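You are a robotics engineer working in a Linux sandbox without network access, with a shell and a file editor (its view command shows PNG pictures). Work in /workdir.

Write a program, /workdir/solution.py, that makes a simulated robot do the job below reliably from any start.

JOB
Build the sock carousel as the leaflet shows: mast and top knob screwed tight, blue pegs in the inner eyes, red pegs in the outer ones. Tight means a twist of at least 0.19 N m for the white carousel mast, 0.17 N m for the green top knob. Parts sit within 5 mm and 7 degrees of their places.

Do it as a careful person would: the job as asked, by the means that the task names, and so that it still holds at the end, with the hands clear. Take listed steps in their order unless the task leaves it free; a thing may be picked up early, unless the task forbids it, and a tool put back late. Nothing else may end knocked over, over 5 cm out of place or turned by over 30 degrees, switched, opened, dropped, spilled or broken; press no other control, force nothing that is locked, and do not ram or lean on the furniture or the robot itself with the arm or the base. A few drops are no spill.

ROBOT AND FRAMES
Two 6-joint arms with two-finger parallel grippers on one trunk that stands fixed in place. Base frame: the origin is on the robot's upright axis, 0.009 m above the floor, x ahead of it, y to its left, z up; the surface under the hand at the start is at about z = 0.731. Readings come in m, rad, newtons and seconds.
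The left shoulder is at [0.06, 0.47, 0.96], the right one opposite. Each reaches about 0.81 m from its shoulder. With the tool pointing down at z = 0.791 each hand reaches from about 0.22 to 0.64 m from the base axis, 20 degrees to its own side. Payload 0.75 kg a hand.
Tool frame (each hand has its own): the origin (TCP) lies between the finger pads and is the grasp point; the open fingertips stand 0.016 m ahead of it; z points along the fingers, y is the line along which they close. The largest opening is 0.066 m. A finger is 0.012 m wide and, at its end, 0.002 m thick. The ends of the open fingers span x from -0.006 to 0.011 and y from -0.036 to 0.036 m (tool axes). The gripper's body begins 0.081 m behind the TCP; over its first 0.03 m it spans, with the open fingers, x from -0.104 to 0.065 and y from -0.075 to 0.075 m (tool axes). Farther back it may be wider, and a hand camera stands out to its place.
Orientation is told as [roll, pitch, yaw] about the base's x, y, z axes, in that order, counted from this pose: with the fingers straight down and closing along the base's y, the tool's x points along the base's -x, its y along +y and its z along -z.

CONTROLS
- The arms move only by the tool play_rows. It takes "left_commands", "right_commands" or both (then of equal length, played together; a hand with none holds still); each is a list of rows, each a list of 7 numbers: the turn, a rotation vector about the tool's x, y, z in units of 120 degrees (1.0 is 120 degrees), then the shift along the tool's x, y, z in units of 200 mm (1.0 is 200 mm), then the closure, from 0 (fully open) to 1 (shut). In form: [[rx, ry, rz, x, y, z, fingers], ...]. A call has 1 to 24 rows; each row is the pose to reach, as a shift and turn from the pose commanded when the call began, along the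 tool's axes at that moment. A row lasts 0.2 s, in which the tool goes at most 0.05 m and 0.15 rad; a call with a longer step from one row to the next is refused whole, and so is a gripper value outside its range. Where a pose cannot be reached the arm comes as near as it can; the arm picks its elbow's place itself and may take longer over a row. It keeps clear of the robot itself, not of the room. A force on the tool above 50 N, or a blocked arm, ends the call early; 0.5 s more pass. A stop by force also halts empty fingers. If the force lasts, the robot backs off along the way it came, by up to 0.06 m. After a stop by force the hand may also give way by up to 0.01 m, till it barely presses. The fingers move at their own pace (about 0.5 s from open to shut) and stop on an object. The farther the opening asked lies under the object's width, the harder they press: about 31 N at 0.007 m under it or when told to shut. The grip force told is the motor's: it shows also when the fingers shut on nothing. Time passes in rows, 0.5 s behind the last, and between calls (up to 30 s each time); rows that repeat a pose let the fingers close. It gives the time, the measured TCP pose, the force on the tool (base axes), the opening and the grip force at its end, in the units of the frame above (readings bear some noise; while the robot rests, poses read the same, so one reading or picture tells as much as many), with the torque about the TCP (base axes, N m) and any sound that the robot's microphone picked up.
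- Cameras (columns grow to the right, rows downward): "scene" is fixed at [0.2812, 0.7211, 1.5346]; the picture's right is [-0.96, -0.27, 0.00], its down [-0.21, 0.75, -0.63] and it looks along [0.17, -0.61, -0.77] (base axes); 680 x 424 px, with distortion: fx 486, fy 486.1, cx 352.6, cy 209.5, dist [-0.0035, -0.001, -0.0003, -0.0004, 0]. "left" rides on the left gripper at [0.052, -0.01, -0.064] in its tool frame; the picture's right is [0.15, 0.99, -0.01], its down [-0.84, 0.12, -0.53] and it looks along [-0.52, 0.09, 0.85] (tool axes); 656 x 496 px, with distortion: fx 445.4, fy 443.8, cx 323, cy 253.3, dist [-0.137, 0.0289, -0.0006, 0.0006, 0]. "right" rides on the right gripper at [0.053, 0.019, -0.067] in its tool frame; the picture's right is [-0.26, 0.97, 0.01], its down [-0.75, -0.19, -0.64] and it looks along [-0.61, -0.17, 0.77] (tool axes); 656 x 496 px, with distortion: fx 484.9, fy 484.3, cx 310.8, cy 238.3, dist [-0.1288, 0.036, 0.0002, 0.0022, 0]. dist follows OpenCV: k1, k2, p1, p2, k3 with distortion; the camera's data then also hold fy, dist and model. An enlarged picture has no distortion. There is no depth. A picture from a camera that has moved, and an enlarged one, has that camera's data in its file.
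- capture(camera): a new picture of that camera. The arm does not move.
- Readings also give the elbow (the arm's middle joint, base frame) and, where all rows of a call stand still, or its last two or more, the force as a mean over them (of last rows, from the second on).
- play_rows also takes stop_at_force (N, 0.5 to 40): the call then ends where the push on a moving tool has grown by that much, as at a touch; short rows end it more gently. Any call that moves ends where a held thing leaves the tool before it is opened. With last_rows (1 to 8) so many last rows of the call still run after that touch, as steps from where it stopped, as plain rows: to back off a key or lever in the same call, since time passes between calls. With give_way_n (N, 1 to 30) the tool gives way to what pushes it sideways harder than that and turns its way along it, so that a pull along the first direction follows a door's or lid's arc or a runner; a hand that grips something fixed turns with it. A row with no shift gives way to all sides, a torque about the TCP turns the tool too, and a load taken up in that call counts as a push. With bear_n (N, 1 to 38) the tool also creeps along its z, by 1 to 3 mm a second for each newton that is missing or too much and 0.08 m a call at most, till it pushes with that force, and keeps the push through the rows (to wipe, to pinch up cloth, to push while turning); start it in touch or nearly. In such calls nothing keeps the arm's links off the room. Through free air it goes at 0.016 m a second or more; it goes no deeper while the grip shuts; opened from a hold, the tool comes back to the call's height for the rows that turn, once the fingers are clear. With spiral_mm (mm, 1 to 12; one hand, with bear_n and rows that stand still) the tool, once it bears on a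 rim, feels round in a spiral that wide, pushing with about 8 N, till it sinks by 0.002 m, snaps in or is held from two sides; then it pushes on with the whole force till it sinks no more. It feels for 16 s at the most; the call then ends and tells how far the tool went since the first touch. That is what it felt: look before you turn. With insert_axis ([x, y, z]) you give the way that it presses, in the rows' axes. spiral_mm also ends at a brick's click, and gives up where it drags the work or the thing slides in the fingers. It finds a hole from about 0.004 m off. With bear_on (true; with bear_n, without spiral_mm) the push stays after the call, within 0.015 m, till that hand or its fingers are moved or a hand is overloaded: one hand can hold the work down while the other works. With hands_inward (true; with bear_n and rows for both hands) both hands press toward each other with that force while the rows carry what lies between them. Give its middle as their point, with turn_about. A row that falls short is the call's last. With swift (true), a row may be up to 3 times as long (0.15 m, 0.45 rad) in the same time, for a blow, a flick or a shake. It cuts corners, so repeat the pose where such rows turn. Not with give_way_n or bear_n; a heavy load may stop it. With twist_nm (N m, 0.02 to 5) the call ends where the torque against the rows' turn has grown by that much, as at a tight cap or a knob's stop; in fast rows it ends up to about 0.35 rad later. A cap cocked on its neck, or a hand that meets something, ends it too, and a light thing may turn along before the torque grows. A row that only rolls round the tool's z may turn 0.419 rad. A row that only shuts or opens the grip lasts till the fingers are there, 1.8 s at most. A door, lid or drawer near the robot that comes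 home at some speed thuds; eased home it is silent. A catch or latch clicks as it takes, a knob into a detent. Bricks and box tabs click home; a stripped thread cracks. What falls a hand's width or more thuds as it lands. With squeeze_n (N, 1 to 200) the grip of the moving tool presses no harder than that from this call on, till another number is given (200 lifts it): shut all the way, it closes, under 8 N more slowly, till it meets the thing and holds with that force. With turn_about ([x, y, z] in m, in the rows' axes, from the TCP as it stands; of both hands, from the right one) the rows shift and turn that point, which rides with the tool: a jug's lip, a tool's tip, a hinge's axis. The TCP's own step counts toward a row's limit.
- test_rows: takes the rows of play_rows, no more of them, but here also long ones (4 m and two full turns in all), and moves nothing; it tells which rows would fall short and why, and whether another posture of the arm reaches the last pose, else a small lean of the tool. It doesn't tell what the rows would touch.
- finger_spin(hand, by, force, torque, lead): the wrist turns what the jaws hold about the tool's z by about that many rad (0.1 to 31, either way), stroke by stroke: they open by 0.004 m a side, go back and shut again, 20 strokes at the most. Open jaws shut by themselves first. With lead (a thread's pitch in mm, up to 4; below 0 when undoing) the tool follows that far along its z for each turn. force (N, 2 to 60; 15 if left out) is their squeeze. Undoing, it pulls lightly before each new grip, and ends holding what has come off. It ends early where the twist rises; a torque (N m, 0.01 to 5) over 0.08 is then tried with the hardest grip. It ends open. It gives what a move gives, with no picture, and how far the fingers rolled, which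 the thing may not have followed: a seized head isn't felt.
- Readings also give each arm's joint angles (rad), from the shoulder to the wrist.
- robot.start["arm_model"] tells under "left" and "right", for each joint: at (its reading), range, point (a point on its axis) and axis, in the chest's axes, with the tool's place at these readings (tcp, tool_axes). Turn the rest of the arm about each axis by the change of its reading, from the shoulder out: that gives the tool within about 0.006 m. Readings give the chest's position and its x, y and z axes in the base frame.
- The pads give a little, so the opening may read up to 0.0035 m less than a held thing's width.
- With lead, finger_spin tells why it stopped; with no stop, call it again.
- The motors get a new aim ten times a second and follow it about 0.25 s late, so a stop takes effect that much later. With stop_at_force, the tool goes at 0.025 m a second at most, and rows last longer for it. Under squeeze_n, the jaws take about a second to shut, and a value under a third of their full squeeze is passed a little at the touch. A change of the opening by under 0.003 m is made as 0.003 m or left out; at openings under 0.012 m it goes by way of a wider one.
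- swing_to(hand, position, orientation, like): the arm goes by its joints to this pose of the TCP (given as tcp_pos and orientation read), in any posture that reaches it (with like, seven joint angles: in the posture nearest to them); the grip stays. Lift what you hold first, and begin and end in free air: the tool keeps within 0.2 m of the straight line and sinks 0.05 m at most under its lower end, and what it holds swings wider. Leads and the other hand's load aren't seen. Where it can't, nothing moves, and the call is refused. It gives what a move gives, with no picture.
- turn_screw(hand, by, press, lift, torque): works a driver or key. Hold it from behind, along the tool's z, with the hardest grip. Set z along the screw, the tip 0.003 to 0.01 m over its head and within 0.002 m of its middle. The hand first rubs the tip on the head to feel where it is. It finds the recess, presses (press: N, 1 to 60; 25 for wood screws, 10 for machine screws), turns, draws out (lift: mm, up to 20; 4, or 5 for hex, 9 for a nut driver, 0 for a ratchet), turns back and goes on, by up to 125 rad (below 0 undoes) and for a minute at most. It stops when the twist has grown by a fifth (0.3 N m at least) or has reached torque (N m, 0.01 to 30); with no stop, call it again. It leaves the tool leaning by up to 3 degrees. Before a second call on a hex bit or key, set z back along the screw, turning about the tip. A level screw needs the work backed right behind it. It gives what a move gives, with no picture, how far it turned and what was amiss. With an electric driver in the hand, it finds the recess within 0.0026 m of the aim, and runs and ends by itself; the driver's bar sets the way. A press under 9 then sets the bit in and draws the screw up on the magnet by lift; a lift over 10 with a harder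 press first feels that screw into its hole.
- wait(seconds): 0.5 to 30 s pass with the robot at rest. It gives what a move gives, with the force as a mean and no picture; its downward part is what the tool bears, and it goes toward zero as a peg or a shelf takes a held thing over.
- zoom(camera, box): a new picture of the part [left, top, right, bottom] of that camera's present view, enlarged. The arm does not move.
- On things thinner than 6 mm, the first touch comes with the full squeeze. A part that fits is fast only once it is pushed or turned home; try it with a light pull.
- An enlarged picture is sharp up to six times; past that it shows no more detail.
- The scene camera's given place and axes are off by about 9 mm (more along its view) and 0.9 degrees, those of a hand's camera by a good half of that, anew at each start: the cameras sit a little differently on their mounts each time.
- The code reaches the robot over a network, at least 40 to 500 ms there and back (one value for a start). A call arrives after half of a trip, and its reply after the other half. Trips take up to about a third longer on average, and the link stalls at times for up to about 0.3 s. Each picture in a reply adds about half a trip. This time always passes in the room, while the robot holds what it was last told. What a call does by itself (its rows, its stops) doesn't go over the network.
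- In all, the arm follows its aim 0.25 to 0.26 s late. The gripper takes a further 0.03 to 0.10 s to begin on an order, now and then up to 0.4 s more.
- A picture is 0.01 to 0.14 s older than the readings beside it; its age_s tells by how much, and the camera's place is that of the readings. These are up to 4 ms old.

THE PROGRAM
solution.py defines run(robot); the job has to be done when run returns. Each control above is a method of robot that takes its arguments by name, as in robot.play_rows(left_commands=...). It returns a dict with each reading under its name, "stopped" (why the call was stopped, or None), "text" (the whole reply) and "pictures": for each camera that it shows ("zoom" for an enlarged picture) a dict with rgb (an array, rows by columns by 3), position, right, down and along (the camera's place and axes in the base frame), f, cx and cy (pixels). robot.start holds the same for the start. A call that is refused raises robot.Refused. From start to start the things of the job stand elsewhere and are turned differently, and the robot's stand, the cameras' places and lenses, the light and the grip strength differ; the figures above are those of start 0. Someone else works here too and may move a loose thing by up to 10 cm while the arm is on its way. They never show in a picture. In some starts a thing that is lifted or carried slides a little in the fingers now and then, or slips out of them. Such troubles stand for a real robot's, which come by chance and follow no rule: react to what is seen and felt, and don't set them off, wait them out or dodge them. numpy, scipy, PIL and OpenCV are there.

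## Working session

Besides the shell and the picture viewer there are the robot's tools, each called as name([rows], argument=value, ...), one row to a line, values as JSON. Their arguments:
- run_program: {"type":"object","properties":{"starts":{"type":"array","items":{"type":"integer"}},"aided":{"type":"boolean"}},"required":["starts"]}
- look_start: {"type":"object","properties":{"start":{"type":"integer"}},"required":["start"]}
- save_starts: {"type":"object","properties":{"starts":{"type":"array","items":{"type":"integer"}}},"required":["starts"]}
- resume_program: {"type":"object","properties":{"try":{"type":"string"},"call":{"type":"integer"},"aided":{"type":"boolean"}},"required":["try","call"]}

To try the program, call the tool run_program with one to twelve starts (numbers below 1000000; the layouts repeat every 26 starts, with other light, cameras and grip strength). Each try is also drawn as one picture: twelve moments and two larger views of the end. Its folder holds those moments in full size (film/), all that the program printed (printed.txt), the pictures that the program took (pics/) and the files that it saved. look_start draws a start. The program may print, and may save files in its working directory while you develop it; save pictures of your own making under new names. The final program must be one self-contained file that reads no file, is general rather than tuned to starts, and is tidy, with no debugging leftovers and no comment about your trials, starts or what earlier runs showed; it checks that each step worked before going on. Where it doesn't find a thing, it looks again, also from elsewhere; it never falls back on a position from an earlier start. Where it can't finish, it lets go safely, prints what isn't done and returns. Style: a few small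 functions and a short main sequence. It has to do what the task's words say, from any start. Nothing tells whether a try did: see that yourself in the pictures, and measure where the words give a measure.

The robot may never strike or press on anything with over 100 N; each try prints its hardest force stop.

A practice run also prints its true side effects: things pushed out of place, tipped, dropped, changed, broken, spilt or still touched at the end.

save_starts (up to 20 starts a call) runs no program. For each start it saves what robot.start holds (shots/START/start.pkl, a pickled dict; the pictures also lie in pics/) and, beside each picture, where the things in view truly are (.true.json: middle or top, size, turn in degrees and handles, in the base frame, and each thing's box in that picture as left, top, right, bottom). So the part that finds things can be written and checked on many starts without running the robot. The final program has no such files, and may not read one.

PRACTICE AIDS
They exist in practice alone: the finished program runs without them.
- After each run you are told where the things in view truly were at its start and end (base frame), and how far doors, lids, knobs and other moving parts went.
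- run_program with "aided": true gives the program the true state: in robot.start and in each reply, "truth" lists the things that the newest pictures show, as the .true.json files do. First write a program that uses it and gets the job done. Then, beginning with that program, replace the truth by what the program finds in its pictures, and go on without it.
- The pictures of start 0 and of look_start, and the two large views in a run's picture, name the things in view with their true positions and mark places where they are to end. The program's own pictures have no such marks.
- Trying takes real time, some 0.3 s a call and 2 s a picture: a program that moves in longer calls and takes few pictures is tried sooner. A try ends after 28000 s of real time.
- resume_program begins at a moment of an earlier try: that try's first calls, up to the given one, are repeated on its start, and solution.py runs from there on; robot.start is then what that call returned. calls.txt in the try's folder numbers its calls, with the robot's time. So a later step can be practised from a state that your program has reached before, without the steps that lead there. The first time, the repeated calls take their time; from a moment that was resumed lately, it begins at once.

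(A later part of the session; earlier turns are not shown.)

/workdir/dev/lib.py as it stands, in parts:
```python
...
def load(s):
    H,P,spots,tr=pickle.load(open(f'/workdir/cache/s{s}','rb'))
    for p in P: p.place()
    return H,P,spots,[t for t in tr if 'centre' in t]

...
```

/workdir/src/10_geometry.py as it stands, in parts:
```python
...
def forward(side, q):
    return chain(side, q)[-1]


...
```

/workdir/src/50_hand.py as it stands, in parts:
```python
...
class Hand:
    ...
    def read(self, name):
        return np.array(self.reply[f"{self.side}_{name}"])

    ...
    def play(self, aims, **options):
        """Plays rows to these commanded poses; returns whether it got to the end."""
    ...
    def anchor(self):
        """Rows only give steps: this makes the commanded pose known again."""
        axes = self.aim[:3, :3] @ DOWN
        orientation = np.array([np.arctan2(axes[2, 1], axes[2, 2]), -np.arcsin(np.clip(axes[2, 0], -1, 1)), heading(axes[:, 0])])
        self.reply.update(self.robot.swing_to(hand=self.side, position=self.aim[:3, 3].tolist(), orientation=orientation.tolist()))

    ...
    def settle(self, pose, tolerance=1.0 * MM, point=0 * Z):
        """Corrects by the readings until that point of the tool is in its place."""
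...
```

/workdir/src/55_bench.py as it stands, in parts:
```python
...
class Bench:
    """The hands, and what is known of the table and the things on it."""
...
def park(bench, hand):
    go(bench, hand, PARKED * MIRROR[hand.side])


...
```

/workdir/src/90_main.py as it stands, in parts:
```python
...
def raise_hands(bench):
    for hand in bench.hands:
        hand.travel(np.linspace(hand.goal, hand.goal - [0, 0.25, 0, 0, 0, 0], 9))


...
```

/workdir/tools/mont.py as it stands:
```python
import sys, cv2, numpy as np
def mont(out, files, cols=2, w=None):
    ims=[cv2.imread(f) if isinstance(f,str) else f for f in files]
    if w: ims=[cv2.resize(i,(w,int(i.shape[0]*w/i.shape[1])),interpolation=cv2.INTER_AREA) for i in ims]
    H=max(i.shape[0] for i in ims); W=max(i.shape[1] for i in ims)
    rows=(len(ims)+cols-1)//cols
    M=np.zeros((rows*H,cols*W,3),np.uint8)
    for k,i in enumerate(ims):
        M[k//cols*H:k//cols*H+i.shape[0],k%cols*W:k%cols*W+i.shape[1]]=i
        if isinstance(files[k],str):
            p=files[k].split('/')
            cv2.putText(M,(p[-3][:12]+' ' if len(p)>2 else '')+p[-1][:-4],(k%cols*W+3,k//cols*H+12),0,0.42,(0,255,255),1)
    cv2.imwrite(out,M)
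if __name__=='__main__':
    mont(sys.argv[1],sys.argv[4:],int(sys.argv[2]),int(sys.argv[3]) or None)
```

```bash
cd /workdir; grep -h settle runs/024_start1/log.txt | cut -c1-100; awk '/CKPT green hub/{f=1} f' runs/024_start1/log.txt | grep -v settle | cut -c1-150; echo; tail -6 runs/024_start2/log.txt | cut -c1-150; echo;  awk '/CKPT black/{f=1} f' runs/024_start12/log.txt | cut -c1-150 | head -48
```

```text
 145  242.5    settle 0.6 0.7 1.1 1.3 2.6 1.1 1.1 1.4 (-0.2 -1.0 -0.9)
 181  296.6   settle 0.7 1.7 0.8 1.1 0.7 0.7 0.3 (-0.2 0.2 -0.2)
 197  322.3   settle 0.7 1.4 1.0 2.3 1.2 1.4 0.8 2.0 (-1.2 0.0 -1.5)
 221  369.0   settle 0.7 0.8 0.8 1.0 0.5 (0.1 0.1 0.5)
 244  413.6   settle 0.7 1.0 0.9 0.7 0.6 (-0.4 -0.3 0.3)
 259  431.9   settle 0.7 4.3 0.9 0.7 0.7 0.7 1.5 1.4 (1.4 -0.1 -0.1)
 304  495.4    settle 1.2 1.9 1.7 1.4 1.5 2.2 1.7 1.6 (0.8 0.3 1.3)
 337  535.1   settle 1.2 4.5 1.4 1.2 0.4 (-0.3 0.3 -0.1)
 361  568.5    settle 1.2 6.3 1.4 3.4 1.5 4.6 1.5 0.3 (-0.2 -0.0 0.2)
 375  593.2    settle 0.6 0.7 2.5 1.4 1.4 0.5 (-0.1 0.5 -0.2)
 414  650.9   settle 1.0 2.3 2.1 1.1 0.2 (-0.1 -0.1 -0.1)
 447  703.6    settle 0.6 0.7 1.7 2.0 0.6 3.3 1.8 1.6 (0.2 0.6 -1.5)
 326  518.6 advance CKPT green hub real 627
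 326  518.6  approach HUB left cost 1.6 at (582.3 171.6 767.6) tilt 25 q[-0.46  0.87  1.25 -0.29  0.63  0.58]
 332  530.9   fit HUB 0.99 (1.2 -0.3 0.8) <0.6 -0.1 0.5> err(-0.4 0.8 -1.0)
 334  532.6   fit HUB 0.96 (0.2 -0.2 -0.1) <-0.1 0.0 -0.0> err(-0.2 0.6 -1.2)
 340  537.8  approach -> F[-4.9  2.  -4.3] T[-0.07 -0.21  0.01] gap 65.8
 341  538.8  shut_on -> w 62.6 F[ 2.2 -1.2 -0.3] T[ 0.16  0.1  -0.11] gap 61.8
 343  541.2  fit HUB 0.96 (-0.2 0.5 -0.0) <0.1 -0.1 -0.2> err(0.6 0.5 -1.9)
 343  541.2  put_on 
 346  549.1   line_up left cost 0.1 at (336.2 -69.3 956.9) tilt 25 q[-1.1   0.62  1.05  0.01  1.03 -0.01] nudge(0.0 0.0 0.0)
 347  549.1    fit HUB 0.84 (-0.1 0.0 0.1) <-0.2 0.0 -0.1> err(1.5 -0.2 -0.7)
 354  561.7    fit HUB 0.86 (0.0 0.0 0.0) <-0.0 -0.0 0.0> err(1.9 -1.0 -0.7)
 354  561.7    fit HUB/2p 0.91 (-1.1 2.3 -0.6) <-0.3 -0.4 0.1> err(0.7 1.3 -1.3)
 354  561.7    fit FOOTx3/2p 0.87 (0.5 -0.4 -0.5) <-0.0 -0.0 -0.1> err(1.9 -0.3 1.4)
 354  561.7    fit MAST/2p 0.87 (0.0 -0.2 0.5) <-0.0 0.0 0.0> err(1.9 -0.5 -0.3)
 362  568.5    fit HUB 0.82 (0.0 0.0 -0.0) <0.4 0.3 -0.1> err(1.7 -0.5 -1.0)
 371  589.1    fit HUB 0.86 (-0.0 0.0 0.0) <-0.0 0.0 -0.0> err(1.5 -0.7 -1.3)
 371  589.1    fit HUB/2p 0.91 (-1.2 2.2 -0.5) <0.5 -0.0 0.4> err(0.3 1.5 -1.8)
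 371  589.1    fit FOOTx3/2p 0.88 (-0.4 0.2 -0.4) <-0.0 0.0 -0.0> err(1.5 -0.1 0.9)
 371  589.1    fit MAST/2p 0.96 (0.1 -0.1 0.2) <0.0 0.1 0.0> err(1.7 -0.2 -1.0)
 375  593.2   line_up -> off(-0.1 0.5 55.5)
 380  599.7   lower -> left 0.5 off(-0.4 -0.1 0.5) <-0.0 -0.0 -0.1> F[ 3.2 -6.2  8. ] T[0.34 0.29 0.04] gap 61.8
 381  599.7    fit HUB 0.84 (-0.0 -0.0 0.0) <-0.5 -0.0 -0.4> err(1.3 -1.3 -1.2)
 389  611.2    fit HUB 0.84 (-0.0 0.0 0.0) <0.0 0.0 -0.0> err(1.4 -1.3 -1.2)
 389  611.2    fit HUB/2p 0.81 (-1.2 1.7 -0.0) <-0.4 0.2 -0.0> err(0.2 0.5 -1.2)
 389  611.2    fit FOOTx3/2p 0.94 (-0.2 -0.2 -0.0) <-0.0 0.0 0.1> err(1.3 -0.3 0.9)
 389  611.2    fit MAST/2p 0.99 (0.2 -0.0 0.4) <-0.0 0.1 -0.0> err(1.5 -0.3 -0.9)
 389  611.2   has_entered -> True
 402  635.5   fit FOOTx3/2p 0.98 (-0.7 0.8 0.1) <0.0 0.0 -0.3> err(0.7 0.5 0.9)
 402  635.5   fit MAST/2p 0.99 (0.1 -0.1 0.5) <-0.0 0.1 -0.1> err(0.8 0.4 -0.8)
 402  635.5   fit HUB/2p 0.88 (-0.5 0.4 0.5) <0.9 0.2 -1.3> err(1.3 0.2 -1.1)
 402  635.5 advance CKPT white arms real 778
 402  635.5  approach ARM left cost 0.9 at (386.5 127.6 788.7) tilt 25 q[-0.95  0.84  1.25  0.34  1.37 -2.39]
 406  644.1   fit ARM 0.93 (0.1 -0.7 1.4) <0.1 -0.2 0.2> err(-1.5 -0.5 -0.3)
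 408  645.7   fit ARM 0.98 (-0.2 -0.6 0.1) <0.2 0.0 -0.0> err(-1.7 -1.0 -0.2)
 414  650.9  approach -> F[ 10.  -15.9  -5.5] T[0.16 0.2  0.14] gap 24.6
 415  651.9  shut_on -> w 12.9 F[-1.6  3.2  0.8] T[-0.28 -0.2  -0.17] gap 11.8
 417  654.3  fit ARM 0.57 (-0.3 -0.4 -0.1) <0.2 0.9 0.2> err(-0.5 0.0 3.3)
 417  654.3  put_on 
 420  663.2   line_up left cost 0.4 at (345.9 -88.7 977.7) tilt 31 q[-1.09  0.63  0.99 -0.04  0.98  0.05] nudge(0.0 0.0 0.0)
 421  663.2    fit ARM 0.47 (-0.7 0.7 0.0) <-0.1 -0.1 -0.4> err(1.3 1.1 6.0)
 429  679.8    fit ARM 0.49 (-0.3 -0.1 -0.1) <0.1 0.0 -0.4> err(1.7 0.9 5.8)
 429  679.8    fit ARM/2p 0.44 (1.9 -0.8 -4.6) <3.4 0.7 0.9> err(3.7 0.8 0.4)
 429  679.8    fit ARM/2p 0.78 (-1.7 0.4 -1.3) <1.0 1.8 -1.2> err(1.4 1.2 -1.4)
 429  679.8    fit FOOTx4/2p 0.94 (-0.7 1.5 2.5) <-0.0 0.0 0.3> err(-0.0 2.0 3.4)
 429  679.8    fit HUB/2p 0.87 (0.3 -0.2 0.3) <-0.0 0.0 -0.2> err(0.3 1.9 0.8)
 433  683.9    fit ARM 0.91 (0.5 -0.9 -1.3) <0.5 -0.3 0.2> err(0.7 1.5 -0.5)
 441  698.1    fit ARM 0.93 (0.4 -0.6 -0.3) <-0.3 0.2 -0.1> err(0.9 0.8 -0.9)
 441  698.1    fit ARM/2p 0.77 (-0.2 0.5 -0.8) <0.0 0.0 -0.2> err(0.7 1.3 -1.7)
 441  698.1    fit FOOTx4/2p 0.94 (0.7 -1.1 -1.3) <0.0 0.0 0.0> err(0.7 0.9 2.1)
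 441  698.1    fit HUB/2p 0.87 (0.3 -0.4 0.2) <-0.0 0.0 -0.1> err(1.0 0.5 -0.5)
 447  703.6   line_up -> off(0.2 0.6 29.5)
 450  707.4   lower -> left -0.3 off(-0.5 0.2 -0.3) <-0.2 -0.1 0.1> F[ 2.8 -6.9  7.9] T[ 0.37  0.19 -0.03] gap 11.8
 451  707.4    fit ARM 0.96 (-0.1 0.4 0.1) <0.2 -0.4 0.1> err(1.2 2.1 -1.0)
 451  707.4    fit FOOTx4 0.65 (0.9 -1.1 -0.3) <-0.0 0.0 -0.6> err(1.6 -0.2 1.8)
 451  707.4    fit HUB 0.72 (-0.4 0.4 0.1) <0.0 0.0 0.6> err(1.1 0.3 -0.9)
 451  707.4   has_entered -> True
 455  711.1   fit FOOTx4 0.82 (0.1 -0.5 -0.2) <-0.0 -0.0 -1.0> err(1.7 -0.6 1.6)
 455  711.1   fit HUB 0.93 (-0.4 0.5 0.2) <0.0 0.0 0.5> err(1.3 -0.2 -1.1)
 455  711.1   fit ARM 0.52 (-1.7 1.6 -1.1) <1.4 -0.4 -0.3> err(-0.1 3.5 1.6)
 455  711.1   FAILED in put_on the part did not stay in its seat
 455  711.1 END real 880

  85  171.0   fit FOOT 1.00 (-0.1 -0.1 0.0) <0.1 -0.1 0.0> err(2.4 -2.2 1.2)
  87  172.8   fit FOOT 1.00 (0.2 0.3 -0.2) <0.0 -0.0 0.1> err(2.7 -1.9 1.0)
  87  172.8   fit FOOT 1.00 (-0.1 -0.1 0.0) <0.1 -0.1 -0.0> err(2.5 -2.0 1.0)
  96  181.0   settle 1.0 2.4 2.0 1.5 1.1 2.0 1.7 4.4 (1.5 -1.4 3.9)
  96  181.0   FAILED in approach something is in the fingers' way
  96  181.0 END real 269

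 326  513.7 advance CKPT black collar real 596
 326  513.7  approach COLLAR left cost 0.7 at (580.3 129.6 769.0) tilt 25 q[-0.63  0.94  1.12  0.23  0.7  -0.52]
 331  525.5   fit COLLAR 0.67 (1.2 0.1 0.0) <-0.1 -0.2 0.2> err(-2.7 0.2 -0.8)
 333  527.3   fit COLLAR 0.69 (0.3 -0.1 0.1) <-0.0 -0.1 -0.1> err(-2.4 0.2 -0.7)
 342  534.7   settle 1.0 1.8 1.7 2.1 2.2 2.2 2.2 2.2 (1.1 1.2 1.4)
 342  534.7  approach -> F[-8.1  6.7  4.3] T[ 0.    0.   -0.04] gap 43.8
 343  535.7  shut_on -> w 32.0 F[-8.5  5.4  4.6] T[ 0.02 -0.03 -0.04] gap 29.6
 345  538.0  fit COLLAR 0.96 (-0.0 1.6 0.5) <-0.1 0.3 -0.0> err(-2.4 0.1 -0.3)
 345  538.0  put_on 
 348  545.9   line_up left cost 0.2 at (341.3 -55.6 933.9) tilt 25 q[-1.08  0.59  1.19  0.01  0.92 -0.01] nudge(0.0 0.0 0.0)
 349  545.9    fit COLLAR 0.98 (0.0 -0.0 -0.0) <-0.1 -0.0 -0.1> err(-2.6 0.9 0.8)
 358  564.2    fit COLLAR 0.99 (-0.0 0.0 -0.0) <-0.0 -0.0 -0.1> err(-1.7 1.0 0.8)
 358  564.2    fit COLLAR/2p 0.88 (-2.2 0.6 -1.3) <-0.5 0.1 0.1> err(-3.9 1.6 -0.6)
 358  564.2    fit FOOTx2/2p 0.95 (2.3 -1.3 2.6) <-0.0 -0.0 -0.4> err(-2.0 0.5 2.5)
 358  564.2    fit MAST/2p 0.98 (0.0 -0.0 0.3) <-0.1 -0.0 -0.0> err(-2.0 0.5 1.2)
 364  570.0    settle 1.2 2.2 2.6 2.5 2.8 3.1 1.1 (-0.6 0.8 0.4)
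 365  570.0    fit COLLAR 0.99 (0.0 0.0 -0.0) <0.5 -0.1 -0.1> err(-2.6 1.3 0.5)
 365  570.0    fit FOOTx2 1.00 (-1.0 0.6 0.6) <-0.0 0.0 0.0> err(-3.1 1.0 3.1)
 365  570.0    fit MAST 1.00 (-0.2 0.0 0.1) <-0.0 0.1 0.0> err(-3.2 1.1 1.5)
 365  570.0   line_up -> off(0.5 0.3 61.0)
 371  577.7   lower -> left 0.2 off(-0.0 -0.1 0.2) <-0.0 0.0 -0.1> F[ 1.5 -3.3  5.6] T[0.21 0.17 0.04] gap 29.6
 372  577.7    fit COLLAR 0.83 (-0.7 1.6 0.7) <-2.1 0.0 0.0> err(-2.8 2.6 1.3)
 372  577.7    fit FOOTx2 0.94 (-0.2 -0.0 0.4) <-0.0 0.0 0.1> err(-3.2 1.0 3.5)
 372  577.7    fit MAST 0.94 (-0.0 -0.1 -0.0) <-0.1 0.1 0.0> err(-3.2 0.9 1.8)
 372  577.7   has_entered -> False
 373  580.0   line_up left cost 0.2 at (341.3 -55.6 933.9) tilt 25 q[-1.08  0.59  1.19  0.01  0.92 -0.01] nudge(0.0 0.0 0.0)
 374  580.0    fit COLLAR 0.99 (0.7 -1.6 -0.7) <1.9 -0.1 0.2> err(-2.3 1.5 0.9)
 374  580.0    fit FOOTx2 1.00 (-0.3 0.4 -0.0) <-0.0 0.0 0.1> err(-3.5 1.4 3.4)
 374  580.0    fit MAST 1.00 (-0.1 -0.1 -0.0) <-0.0 0.1 0.0> err(-3.6 1.4 1.8)
 376  581.4    fit COLLAR 0.98 (-0.0 -0.0 -0.0) <0.1 -0.0 -0.2> err(-2.7 1.0 0.7)
 376  581.4    fit FOOTx2 1.00 (-0.0 -0.3 -0.5) <0.0 0.0 -0.3> err(-3.6 1.1 3.0)
 376  581.4    fit MAST 1.00 (-0.0 -0.1 -0.1) <0.0 0.1 0.0> err(-3.5 1.1 1.2)
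 382  586.4    settle 0.6 0.9 1.3 1.3 0.9 0.8 0.9 1.3 (-0.4 0.7 -1.0)
 382  586.4   line_up -> off(-0.4 0.7 59.9)
 391  596.6   lower -> left 4.3 off(2.0 -2.6 4.3) <-0.7 -0.6 0.0> F[ 4.2 -6.9  6.7] T[ 0.21  0.07 -0.06] gap 29.6
 392  596.6    fit COLLAR 0.74 (-0.5 1.6 1.0) <-2.0 -0.9 -0.0> err(-2.8 2.5 1.5)
 392  596.6    fit FOOTx2 0.93 (0.5 -0.6 -0.5) <-0.0 0.0 0.1> err(-3.1 0.5 2.5)
 392  596.6    fit MAST 0.93 (-0.1 -0.0 -0.0) <-0.0 0.1 0.0> err(-3.1 0.5 0.9)
 392  596.6   has_entered -> False
 393  598.9   line_up left cost 0.2 at (341.3 -55.6 933.9) tilt 25 q[-1.08  0.59  1.19  0.01  0.92 -0.01] nudge(-0.9 1.6 0.0)
 394  598.9    fit COLLAR 0.97 (0.6 -1.5 -0.8) <-0.3 -1.3 0.2> err(-1.8 0.9 1.2)
 394  598.9    fit FOOTx2 1.00 (-0.2 0.5 0.3) <0.0 0.0 0.2> err(-3.2 1.0 2.8)
 394  598.9    fit MAST 1.00 (-0.1 0.0 0.0) <0.0 0.1 0.0> err(-3.3 1.0 1.2)
 400  603.8    settle 0.6 0.7 1.2 0.8 1.8 1.1 1.7 0.2 (-0.0 -0.0 -0.2)
 400  603.8   line_up -> off(-0.0 -0.0 60.8)
 405  609.1   lower -> left 43.3 off(1.8 -3.6 43.3) <-1.5 -0.7 -0.2> F[  6.8 -11.6  14. ] T[ 0.25 -0.02  0.  ] gap 29.0
 406  609.1    fit COLLAR 0.80 (-0.7 1.5 1.4) <-4.1 -3.9 0.1> err(-3.8 2.4 2.2)
 406  609.1    fit FOOTx2 0.99 (-0.2 -0.3 0.1) <0.0 0.0 -0.1> err(-3.4 0.7 2.9)
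```

```bash
cd /workdir && python tools/mont.py view/a.png 3 530 runs/024_start1/fits/{0408,0417,0433,0451,0455}_0.jpg runs/024_start12/fits/0372_0.jpg
python - <<'EOF'
import sys; sys.path[:0]=['/workdir/dev']
from lib import *
np.set_printoptions(precision=1,suppress=True,linewidth=200,formatter={'float':lambda x:'%5.1f'%x})
S=pickle.load(open('runs/024_start1/settle.pkl','rb'))
groups=[]
for r in S:
    if r[1] is None: groups.append([r])
    else: groups[-1].append(r)
for g in [g for g in groups if len(g)>6][:6]:
    print(g[0][0],g[0][3]); goal=g[1][1]
    for r in g: print('  cmd',(r[4]-goal)[:5]*1000,' got',(r[3]-goal)[:5]*1000,' got-cmd',(r[3]-r[4])[:5]*1000)
EOF
```

```text
right [  1.0   0.4   1.4   0.0   1.1  -0.1]
  cmd [  3.6 -32.0 -17.2  -2.2  -1.4]  got [ -1.1   0.3  -0.8  -0.4   1.7]  got-cmd [ -4.7  32.3  16.4   1.8   3.1]
  cmd [  2.4 -31.5   0.1   1.5  -2.3]  got [ -1.1  -1.9   3.3   2.8  -0.0]  got-cmd [ -3.5  29.6   3.2   1.3   2.3]
  cmd [  3.0  -5.7 -15.4  -2.9   0.1]  got [ -0.7  -2.1   4.6  -0.6  -1.4]  got-cmd [ -3.7   3.6  20.0   2.3  -1.5]
  cmd [  3.0  -5.1 -16.9   1.1   3.0]  got [ -1.0   2.4   1.1   4.0   3.0]  got-cmd [ -4.0   7.6  18.0   2.9   0.0]
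  cmd [  3.2 -32.0 -15.9  -3.7  -3.5]  got [  1.3   2.7  -4.1  -2.2   0.4]  got-cmd [ -1.9  34.7  11.8   1.5   3.9]
  cmd [ -2.7 -33.1   1.1   1.5  -3.1]  got [ -2.4   2.1  -3.2   0.9   2.4]  got-cmd [  0.3  35.2  -4.3  -0.6   5.5]
  cmd [  3.5 -33.3   2.2  -1.9  -3.9]  got [  2.0   1.0   1.4  -4.9   0.5]  got-cmd [ -1.4  34.3  -0.9  -3.0   4.4]
right [  1.0   0.5   1.3  -0.0   1.4  -2.7]
  cmd [  1.1 -19.7  -6.3  -2.8  -3.5]  got [  2.0   2.1   1.1  -5.6  -4.1]  got-cmd [  0.9  21.8   7.4  -2.9  -0.6]
  cmd [ -2.4 -33.8 -13.8   1.5   2.3]  got [ -0.7   1.3  -0.1   0.5   3.7]  got-cmd [  1.7  35.2  13.7  -1.0   1.4]
  cmd [  2.7 -34.5  -2.9  -1.8  -4.1]  got [ -0.5  -4.3  -0.0  -1.8  -3.0]  got-cmd [ -3.2  30.2   2.9  -0.0   1.2]
  cmd [  2.8  -5.9  -6.9   2.3   2.9]  got [  0.5  -5.5   6.5   1.3  -4.1]  got-cmd [ -2.3   0.4  13.4  -1.0  -7.0]
  cmd [ -2.4  -4.1 -17.1  -1.8   4.6]  got [ -0.6  -2.1   2.5   0.1   3.6]  got-cmd [  1.8   2.0  19.6   1.9  -1.0]
  cmd [  2.7  -4.8 -16.7  -1.4  -2.9]  got [ -0.6  -0.0  -1.6  -0.7   3.8]  got-cmd [ -3.3   4.8  15.2   0.7   6.8]
  cmd [  2.9 -16.2  -0.6   1.8  -4.5]  got [  2.4   0.4   4.5  -0.7  -2.7]  got-cmd [ -0.4  16.7   5.1  -2.5   1.8]
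right [  1.0   0.5   1.3  -0.0   1.3  -0.5]
  cmd [  1.7 -21.8  -3.0  -5.9 -10.9]  got [  1.4  -8.0   1.9  -4.7 -13.6]  got-cmd [ -0.2  13.8   4.9   1.3  -2.7]
  cmd [ -2.4  -7.6 -13.8   1.5   2.3]  got [  2.4  -3.4   3.3  -2.9  -2.5]  got-cmd [  4.8   4.3  17.1  -4.4  -4.8]
  cmd [ -3.6  -6.0 -15.5   3.0   3.5]  got [  0.6  -2.7   2.2  -1.1  -1.0]  got-cmd [  4.2   3.2  17.7  -4.1  -4.6]
  cmd [ -3.3  -5.4 -15.7   2.8   3.4]  got [  0.6  -2.7   2.2  -1.1  -1.0]  got-cmd [  3.9   2.7  18.0  -4.0  -4.4]
  cmd [ -3.1  -5.2 -15.9   2.7   3.4]  got [  0.6  -2.7   2.2  -1.1  -1.0]  got-cmd [  3.8   2.5  18.1  -3.9  -4.4]
  cmd [ -3.1  -5.0 -15.9   2.7   3.3]  got [ -3.4  -2.6   3.0   1.1  -1.9]  got-cmd [ -0.3   2.5  19.0  -1.6  -5.2]
  cmd [  3.8  -5.1 -16.4  -1.5   3.7]  got [ -2.7   2.2  -3.2   0.6   0.5]  got-cmd [ -6.5   7.2  13.1   2.1  -3.2]
left [ -1.1   0.5   1.1   0.0   1.0  -0.1]
  cmd [  2.4  -8.1  -0.0  -1.5  -2.3]  got [ -2.6  -2.5   3.6   7.5   5.4]  got-cmd [ -5.0   5.6   3.6   9.0   7.7]
  cmd [  2.4  -8.1 -14.1  -1.5  -2.3]  got [ -0.2  -1.3   3.1   1.3   4.3]  got-cmd [ -2.6   6.8  17.1   2.8   6.6]
  cmd [  2.4  -7.4 -15.6  -2.1  -4.4]  got [ -0.1  -2.2   3.6   1.4   2.6]  got-cmd [ -2.6   5.2  19.2   3.5   7.0]
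  cmd [  1.9  -6.6 -16.6  -2.5  -4.7]  got [ -0.6   2.5  -7.8   1.8   4.4]  got-cmd [ -2.5   9.1   8.8   4.3   9.1]
  cmd [  2.7 -35.1   2.6  -2.9  -5.7]  got [  0.1   3.1  -0.7  -3.2   4.4]  got-cmd [ -2.6  38.2  -3.3  -0.3  10.1]
  cmd [ -1.5 -36.4   1.7   2.4  -6.2]  got [ -0.6  -2.5   5.4  -0.6   1.1]  got-cmd [  0.9  33.9   3.8  -3.0   7.3]
  cmd [  2.8  -7.7 -15.9   2.2  -4.8]  got [  1.7  -2.5   0.9  -1.2  -1.7]  got-cmd [ -1.1   5.2  16.8  -3.5   3.1]
left [ -1.1   0.6   0.9   0.0   1.2  -0.0]
  cmd [  0.8  -8.9   0.0  -1.0  -2.3]  got [ -0.8   3.4  11.2   2.9  -2.1]  got-cmd [ -1.6  12.3  11.2   3.9   0.2]
  cmd [  2.4 -36.4 -14.0  -1.5   2.3]  got [ -0.6   3.0  -6.4   3.3  11.9]  got-cmd [ -3.0  39.4   7.6   4.8   9.6]
  cmd [  2.5 -37.9   3.2  -3.2  -8.3]  got [ -0.3  -4.0  16.9   0.4  -9.8]  got-cmd [ -2.8  34.0  13.7   3.6  -1.5]
  cmd [  1.1  -7.7 -20.9  -1.7   4.2]  got [ -1.3  -0.7  -3.2   1.3   2.5]  got-cmd [ -2.4   7.0  17.6   3.0  -1.7]
  cmd [  3.2  -8.0  -1.8  -2.7  -2.6]  got [ -1.1   1.1  12.2   1.6  -9.8]  got-cmd [ -4.3   9.1  14.0   4.2  -7.1]
  cmd [  3.3 -36.5 -21.0  -2.9   7.0]  got [  3.2   2.0  -6.0  -2.7   7.5]  got-cmd [ -0.2  38.5  15.0   0.2   0.5]
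  cmd [ -3.5 -37.4  -0.5   2.1  -3.7]  got [  0.1   1.4  -3.4  -1.1   3.5]  got-cmd [  3.6  38.8  -2.9  -3.3   7.2]
left [ -1.1   0.6   1.0  -0.0   0.9   0.0]
  cmd [ -3.4 -37.5   0.9   0.3  -3.8]  got [  0.0   4.8  -8.3  -3.3   8.7]  got-cmd [  3.4  42.3  -9.3  -3.7  12.5]
  cmd [ -0.0 -35.1  -0.0   1.5  -2.3]  got [ -0.4   2.2  -0.4  -0.8   2.5]  got-cmd [ -0.4  37.3  -0.4  -2.3   4.8]
  cmd [  2.6 -36.2   0.2   1.9  -3.5]  got [  1.6   1.8   1.3  -1.9   1.3]  got-cmd [ -1.0  38.0   1.2  -3.8   4.8]
  cmd [ -3.1 -36.6 -14.6   2.6  -3.6]  got [  0.3  -0.6   1.4   1.0   0.2]  got-cmd [  3.4  36.0  16.0  -1.6   3.8]
  cmd [ -2.9  -8.8 -15.0  -1.4  -3.0]  got [  0.8   0.3 -10.9  -7.2  10.1]  got-cmd [  3.7   9.1   4.1  -5.8  13.2]
  cmd [ -3.1 -30.4   5.0   5.1  -7.7]  got [ -0.1   0.8  -0.6   8.1   5.0]  got-cmd [  2.9  31.2  -5.6   3.0  12.8]
  cmd [  0.6 -35.7   2.8  -3.7  -7.5]  got [ -0.5   1.0   2.0   4.0   0.1]  got-cmd [ -1.0  36.7  -0.8   7.7   7.7]
```

View /workdir/view/a.png

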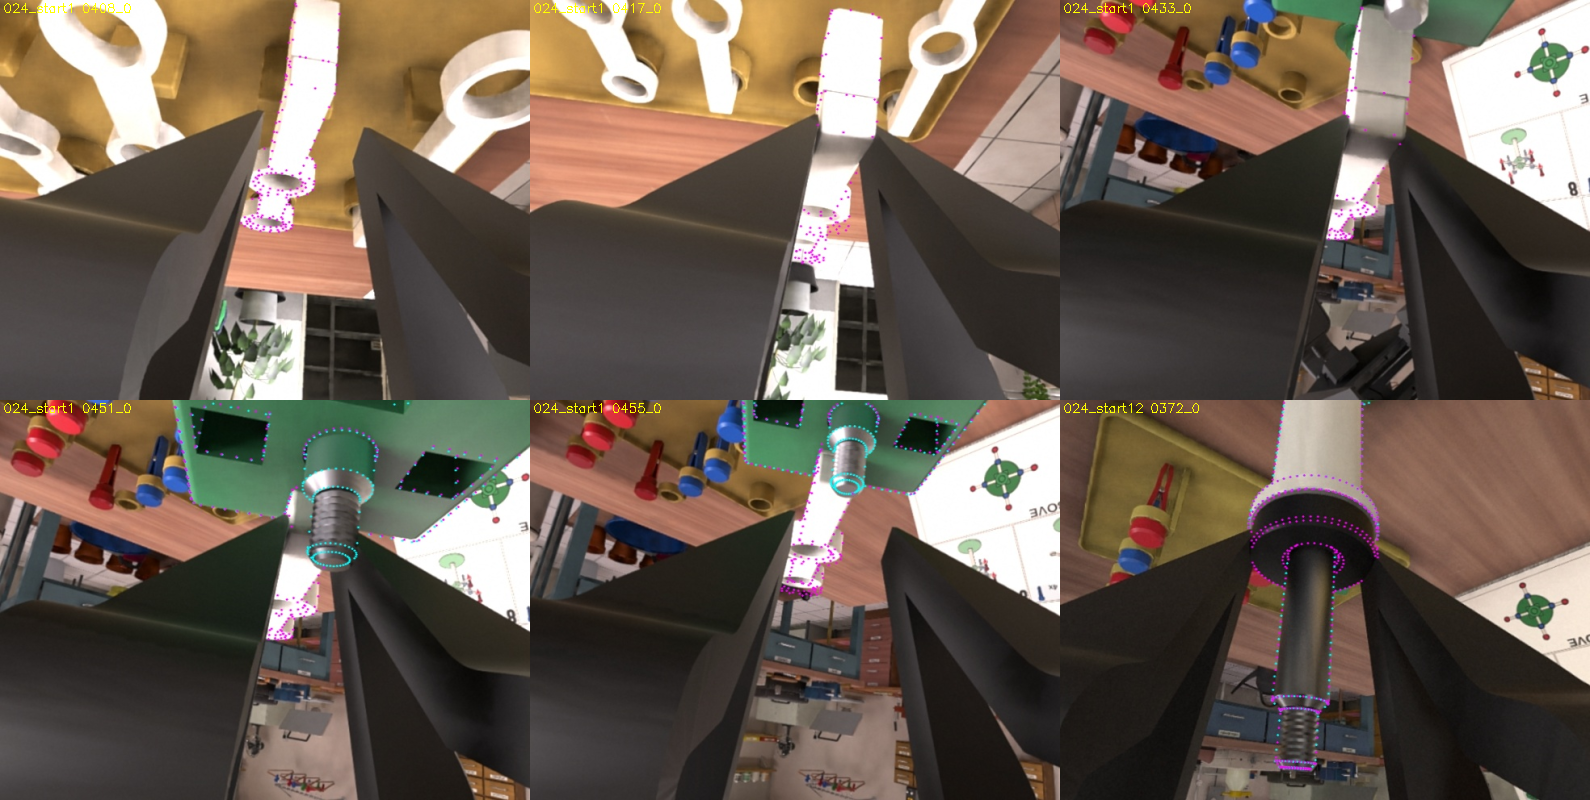

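```bash
cd /workdir && cat > solution.py <<'EOF'
import sys; sys.path[:0]=['/workdir/dev','/workdir/tools']
def run(robot):
    import lib; from lib import np,Bench,raise_hands,go,park,forward,inverse,pickle
    b=Bench(robot); raise_hands(b); h=b.hands[1]; park(b,b.hands[0]); R={}
    for name,q0 in dict(a=[1.0,.45,1.0,0,1.2,0],b=[.3,.1,1.7,.3,.9,.5]).items():
      q0=np.array(q0)
      for mode in('one','rep','swing'):
        for d in ([1,1,1,1,1,1],[-1,-1,1,1,-1,1],[1,1,-1,-1,-1,1]):
            d=np.array(d); go(b,h,q0-.04*d); out=[]
            for k in range(14):
                q=q0+d*.002*k; T=forward('right',q)
                if mode=='swing': h.aim=T; h.anchor()
                else: h.play([T]*(1 if mode=='one' else 4))
                out.append((q,h.joints,h.read('joint angles')[[0,1,3,4,5,6]],h.reply['t']))
            R[name,mode,tuple(d)]=out
    pickle.dump(R,open('r.pkl','wb'))
EOF
```

```text
(no output)
```

run_program(starts=[1], aided=true)

```text
start 1: the program ran to its end; ended at 302 s after 292 calls; force stops 0; side effects: none; picture: runs/025_start1/film.png
truly, at the start (base frame, m): weighted carousel foot middle [0.369, -0.124, 0.762], turned 76.0 degrees; black thrust collar middle [0.557, 0.052, 0.746], turned 157.0 degrees; green square hub middle [0.585, 0.169, 0.756], turned -139.0 degrees; white carousel arm middle [0.346, 0.183, 0.76], turned -103.0 degrees; blue swivel peg middle [0.287, -0.273, 0.784], turned 68.0 degrees; red swivel peg middle [0.25, -0.424, 0.784], turned 60.0 degrees; white carousel arm middle [0.403, 0.186, 0.756], turned 75.0 degrees; blue swivel peg middle [0.357, -0.397, 0.784], turned -118.0 degrees; red swivel peg middle [0.32, -0.455, 0.78], turned -53.0 degrees; white carousel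 arm middle [0.452, 0.159, 0.76], turned -103.0 degrees; blue swivel peg middle [0.37, -0.347, 0.784], turned 88.0 degrees; red swivel peg middle [0.275, -0.324, 0.784], turned -166.0 degrees; white carousel arm middle [0.508, 0.157, 0.757], turned 76.0 degrees; blue swivel peg middle [0.359, -0.282, 0.78], turned -143.0 degrees; red swivel peg middle [0.263, -0.374, 0.784], turned 81.0 degrees; white carousel mast middle [0.465, -0.458, 0.846], turned -69.0 degrees
truly, at the end (base frame, m): weighted carousel foot middle [0.369, -0.124, 0.762], turned 76.0 degrees; black thrust collar middle [0.557, 0.052, 0.746], turned 157.0 degrees; green square hub middle [0.585, 0.169, 0.756], turned -139.0 degrees; white carousel arm middle [0.346, 0.183, 0.76], turned -103.0 degrees; blue swivel peg middle [0.287, -0.273, 0.784], turned 68.0 degrees; red swivel peg middle [0.25, -0.424, 0.784], turned 60.0 degrees; white carousel arm middle [0.403, 0.186, 0.756], turned 75.0 degrees; blue swivel peg middle [0.357, -0.397, 0.784], turned -118.0 degrees; red swivel peg middle [0.32, -0.455, 0.78], turned -53.0 degrees; white carousel arm middle [0.452, 0.159, 0.76], turned -103.0 degrees; blue swivel peg middle [0.37, -0.347, 0.784], turned 88.0 degrees; red swivel peg middle [0.275, -0.324, 0.784], turned -166.0 degrees; white carousel arm middle [0.508, 0.157, 0.757], turned 76.0 degrees; blue swivel peg middle [0.359, -0.282, 0.78], turned -143.0 degrees; red swivel peg middle [0.263, -0.374, 0.784], turned 81.0 degrees; white carousel mast middle [0.465, -0.458, 0.846], turned -69.0 degrees
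```

```bash
cd /workdir && python - <<'EOF'
import sys; sys.path[:0]=['/workdir/dev']
from lib import *
np.set_printoptions(precision=1,suppress=True,linewidth=200,formatter={'float':lambda x:'%5.1f'%x})
R=pickle.load(open('runs/025_start1/r.pkl','rb'))
for k,o in R.items():
    c,g,j=[np.array([r[i] for r in o]) for i in range(3)]
    e=(forward('right',g)-forward('right',c))[:,:3,3]*1000
    print(k[0],k[1],[int(x) for x in k[2]],'mean',(g-c).mean(0)*1000,'sd',(g-c).std(0)*1000,'pos sd',e.std(0),'dt %.1f'%(o[-1][3]-o[-2][3]))
for k in list(R)[0:7:6]:
    o=R[k]; c,g,j=[np.array([r[i] for r in o]) for i in range(3)]
    for i in range(14): print((g-c)[i]*1000,(j-c)[i]*1000)
    print()
EOF
```

```text
a one [1, 1, 1, 1, 1, 1] mean [ -2.2   5.4   9.6  -0.4  -4.6  -4.4] sd [  1.4   2.2   4.0   2.6   3.4   4.0] pos sd [  0.7   0.9   0.9] dt 0.8
a one [-1, -1, 1, 1, -1, 1] mean [  1.3  31.6   7.3  -2.2   3.3  -4.2] sd [  1.1   1.6   2.4   2.1   2.7   1.4] pos sd [  0.5   0.5   0.8] dt 0.8
a one [1, 1, -1, -1, -1, 1] mean [ -2.8  10.2  10.5   4.2   4.8  -4.8] sd [  1.1   2.8   4.2   1.1   3.3   1.3] pos sd [  0.7   0.6   0.8] dt 0.8
a rep [1, 1, 1, 1, 1, 1] mean [ -2.3   4.8   7.5  -2.9  -1.9  -1.8] sd [  1.6   2.4   6.7   1.9   4.2   2.7] pos sd [  1.0   0.5   2.0] dt 1.3
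a rep [-1, -1, 1, 1, -1, 1] mean [  1.1  33.5   2.1  -3.0   7.0  -1.5] sd [  2.4   2.8   3.9   2.0   3.6   2.1] pos sd [  1.1   1.1   0.6] dt 1.4
a rep [1, 1, -1, -1, -1, 1] mean [ -3.6   8.4  11.4   4.2   2.4  -5.7] sd [  0.9   1.5   2.4   1.2   4.2   1.5] pos sd [  0.6   0.6   0.7] dt 1.4
a swing [1, 1, 1, 1, 1, 1] mean [ -1.2   6.2   6.7  -4.0  -1.5  -2.0] sd [  0.9   1.9   2.4   2.5   2.4   1.9] pos sd [  0.4   0.6   1.4] dt 0.7
a swing [-1, -1, 1, 1, -1, 1] mean [  2.1  35.1   2.7  -1.7   4.5  -3.5] sd [  1.6   2.0   2.8   2.9   4.1   2.3] pos sd [  0.8   0.4   0.7] dt 0.8
a swing [1, 1, -1, -1, -1, 1] mean [ -3.3   8.1  12.9   3.8   6.7  -5.1] sd [  1.4   2.5   4.8   3.1   3.3   1.1] pos sd [  0.8   0.4   0.6] dt 0.8
b one [1, 1, 1, 1, 1, 1] mean [ -0.6   3.6   2.2  -3.3  -0.9   1.7] sd [  1.4   1.5   1.9   1.8   3.1   3.2] pos sd [  0.5   0.6   0.8] dt 0.8
b one [-1, -1, 1, 1, -1, 1] mean [  3.2  24.8   3.1  -2.9   2.8  -0.4] sd [  1.8   1.9   2.9   3.1   2.5   1.4] pos sd [  0.6   0.5   0.5] dt 0.7
b one [1, 1, -1, -1, -1, 1] mean [ -3.4   7.5  12.5   0.2   7.5  -1.5] sd [  1.5   1.8   2.1   2.4   4.4   2.6] pos sd [  0.6   0.7   0.6] dt 0.8
b rep [1, 1, 1, 1, 1, 1] mean [  0.2   4.4   4.4  -3.1  -4.4   1.2] sd [  2.1   1.6   2.2   2.8   2.5   4.0] pos sd [  0.5   0.7   0.6] dt 1.4
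b rep [-1, -1, 1, 1, -1, 1] mean [  3.3  27.2   0.5  -3.7   3.4   0.8] sd [  1.6   2.0   1.9   3.4   1.7   3.3] pos sd [  0.5   0.6   0.4] dt 1.4
b rep [1, 1, -1, -1, -1, 1] mean [ -3.9   6.1  13.1   1.5   7.3  -5.9] sd [  1.6   1.6   2.3   3.0   3.4   3.2] pos sd [  0.6   0.4   0.6] dt 1.3
b swing [1, 1, 1, 1, 1, 1] mean [ -2.3   3.1   4.4  -1.9  -3.6  -2.7] sd [  1.9   1.3   1.9   2.9   2.6   4.5] pos sd [  0.4   0.5   0.7] dt 0.7
b swing [-1, -1, 1, 1, -1, 1] mean [  2.9  26.8   1.2  -3.3   2.4  -1.4] sd [  1.5   1.5   2.5   2.6   2.4   1.9] pos sd [  0.5   0.5   0.3] dt 0.8
b swing [1, 1, -1, -1, -1, 1] mean [ -2.2   4.8  14.9  -1.3   6.0   1.6] sd [  1.8   1.0   1.9   2.7   3.8   2.1] pos sd [  0.5   0.5   0.4] dt 0.8
[  0.5   8.8  -0.8   1.1  -3.4  -6.2] [  0.0   9.0  -3.0   2.0  -1.0  -7.0]
[ -1.3   7.4  12.0  -0.8  -8.8  -4.5] [ -2.0   9.0   9.0   0.0  -6.0  -7.0]
[ -2.5   6.5   8.0  -0.7  -3.9  -7.4] [ -2.0   7.0   8.0  -1.0  -5.0  -7.0]
[ -1.6   4.1  12.5   0.2  -7.0  -7.9] [ -1.0   5.0  12.0  -3.0  -7.0  -6.0]
[  0.2   3.4  13.2  -2.5 -10.0  -6.2] [  1.0   5.0  11.0  -3.0  -7.0  -6.0]
[ -1.4   5.5  11.4   4.2  -4.4  -7.3] [ -1.0   6.0   9.0   4.0   0.0  -8.0]
[ -3.5   4.4  11.1   2.3  -7.0  -9.5] [ -3.0   4.0  11.0   2.0  -6.0 -10.0]
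[ -3.5   1.5  15.2   1.5  -7.3 -10.0] [ -3.0   2.0  12.0   2.0  -4.0 -11.0]
[ -0.7   2.9  14.1  -0.5  -6.9   3.3] [  0.0   5.0  12.0   0.0  -5.0   1.0]
[ -2.9   2.2   9.6  -0.2  -3.8   0.4] [ -2.0   3.0   8.0  -1.0  -3.0   1.0]
[ -3.8   6.3   8.2   0.6  -0.4  -3.1] [ -4.0   6.0   6.0   1.0   0.0  -4.0]
[ -3.3   8.6   5.2  -0.1   3.3  -3.1] [ -3.0   8.0   4.0  -1.0   3.0  -3.0]
[ -3.2   5.9   8.5  -4.8  -3.5  -0.5] [ -3.0   6.0   7.0  -3.0  -4.0  -3.0]
[ -3.5   7.8   6.7  -6.0  -1.8   0.8] [ -3.0   7.0   7.0  -5.0  -3.0  -2.0]

[  0.8   4.3   2.8  -2.4  -4.5  -8.2] [  2.0   4.0   2.0  -3.0  -4.0  -9.0]
[ -0.6   5.8   5.7   0.5  -2.0  -1.7] [  0.0   5.0   5.0   1.0  -1.0  -4.0]
[ -2.6   2.4   9.9  -0.3  -5.7  -2.3] [ -2.0   3.0   7.0   1.0  -3.0  -4.0]
[ -1.2   8.9   8.5  -1.7   2.2  -1.4] [ -1.0  10.0   6.0  -3.0   5.0  -3.0]
[ -0.5   8.3   9.2  -5.0  -4.0  -0.5] [ -1.0   8.0  10.0  -5.0  -4.0  -3.0]
[ -1.3   6.5   6.4  -5.4  -0.4  -2.0] [ -1.0   6.0   8.0  -5.0   0.0  -3.0]
[ -0.4   5.5   5.7  -5.4  -0.7  -2.1] [  0.0   6.0   6.0  -7.0   1.0  -2.0]
[ -1.3   5.9   2.9  -6.2  -0.4  -2.5] [ -2.0   5.0   4.0  -5.0   1.0  -4.0]
[ -1.7   4.3   9.6  -4.4  -3.5  -2.5] [ -2.0   5.0   9.0  -4.0  -1.0  -4.0]
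[ -1.8   6.4   9.0  -3.7  -2.2  -1.8] [ -2.0   8.0   7.0  -4.0   0.0  -2.0]
[ -2.2   9.7   4.6  -6.0   1.9  -0.3] [ -2.0  10.0   5.0  -4.0   3.0  -3.0]
[ -1.1   7.8   4.8  -7.0   2.5   0.4] [ -1.0   8.0   4.0  -6.0   3.0  -1.0]
[ -0.4   4.9   8.8  -7.5  -1.7  -0.6] [  1.0   6.0   6.0  -8.0  -1.0   0.0]
[ -2.7   6.1   5.4  -1.4  -1.8  -1.9] [ -1.0   7.0   4.0  -3.0  -1.0  -2.0]
```

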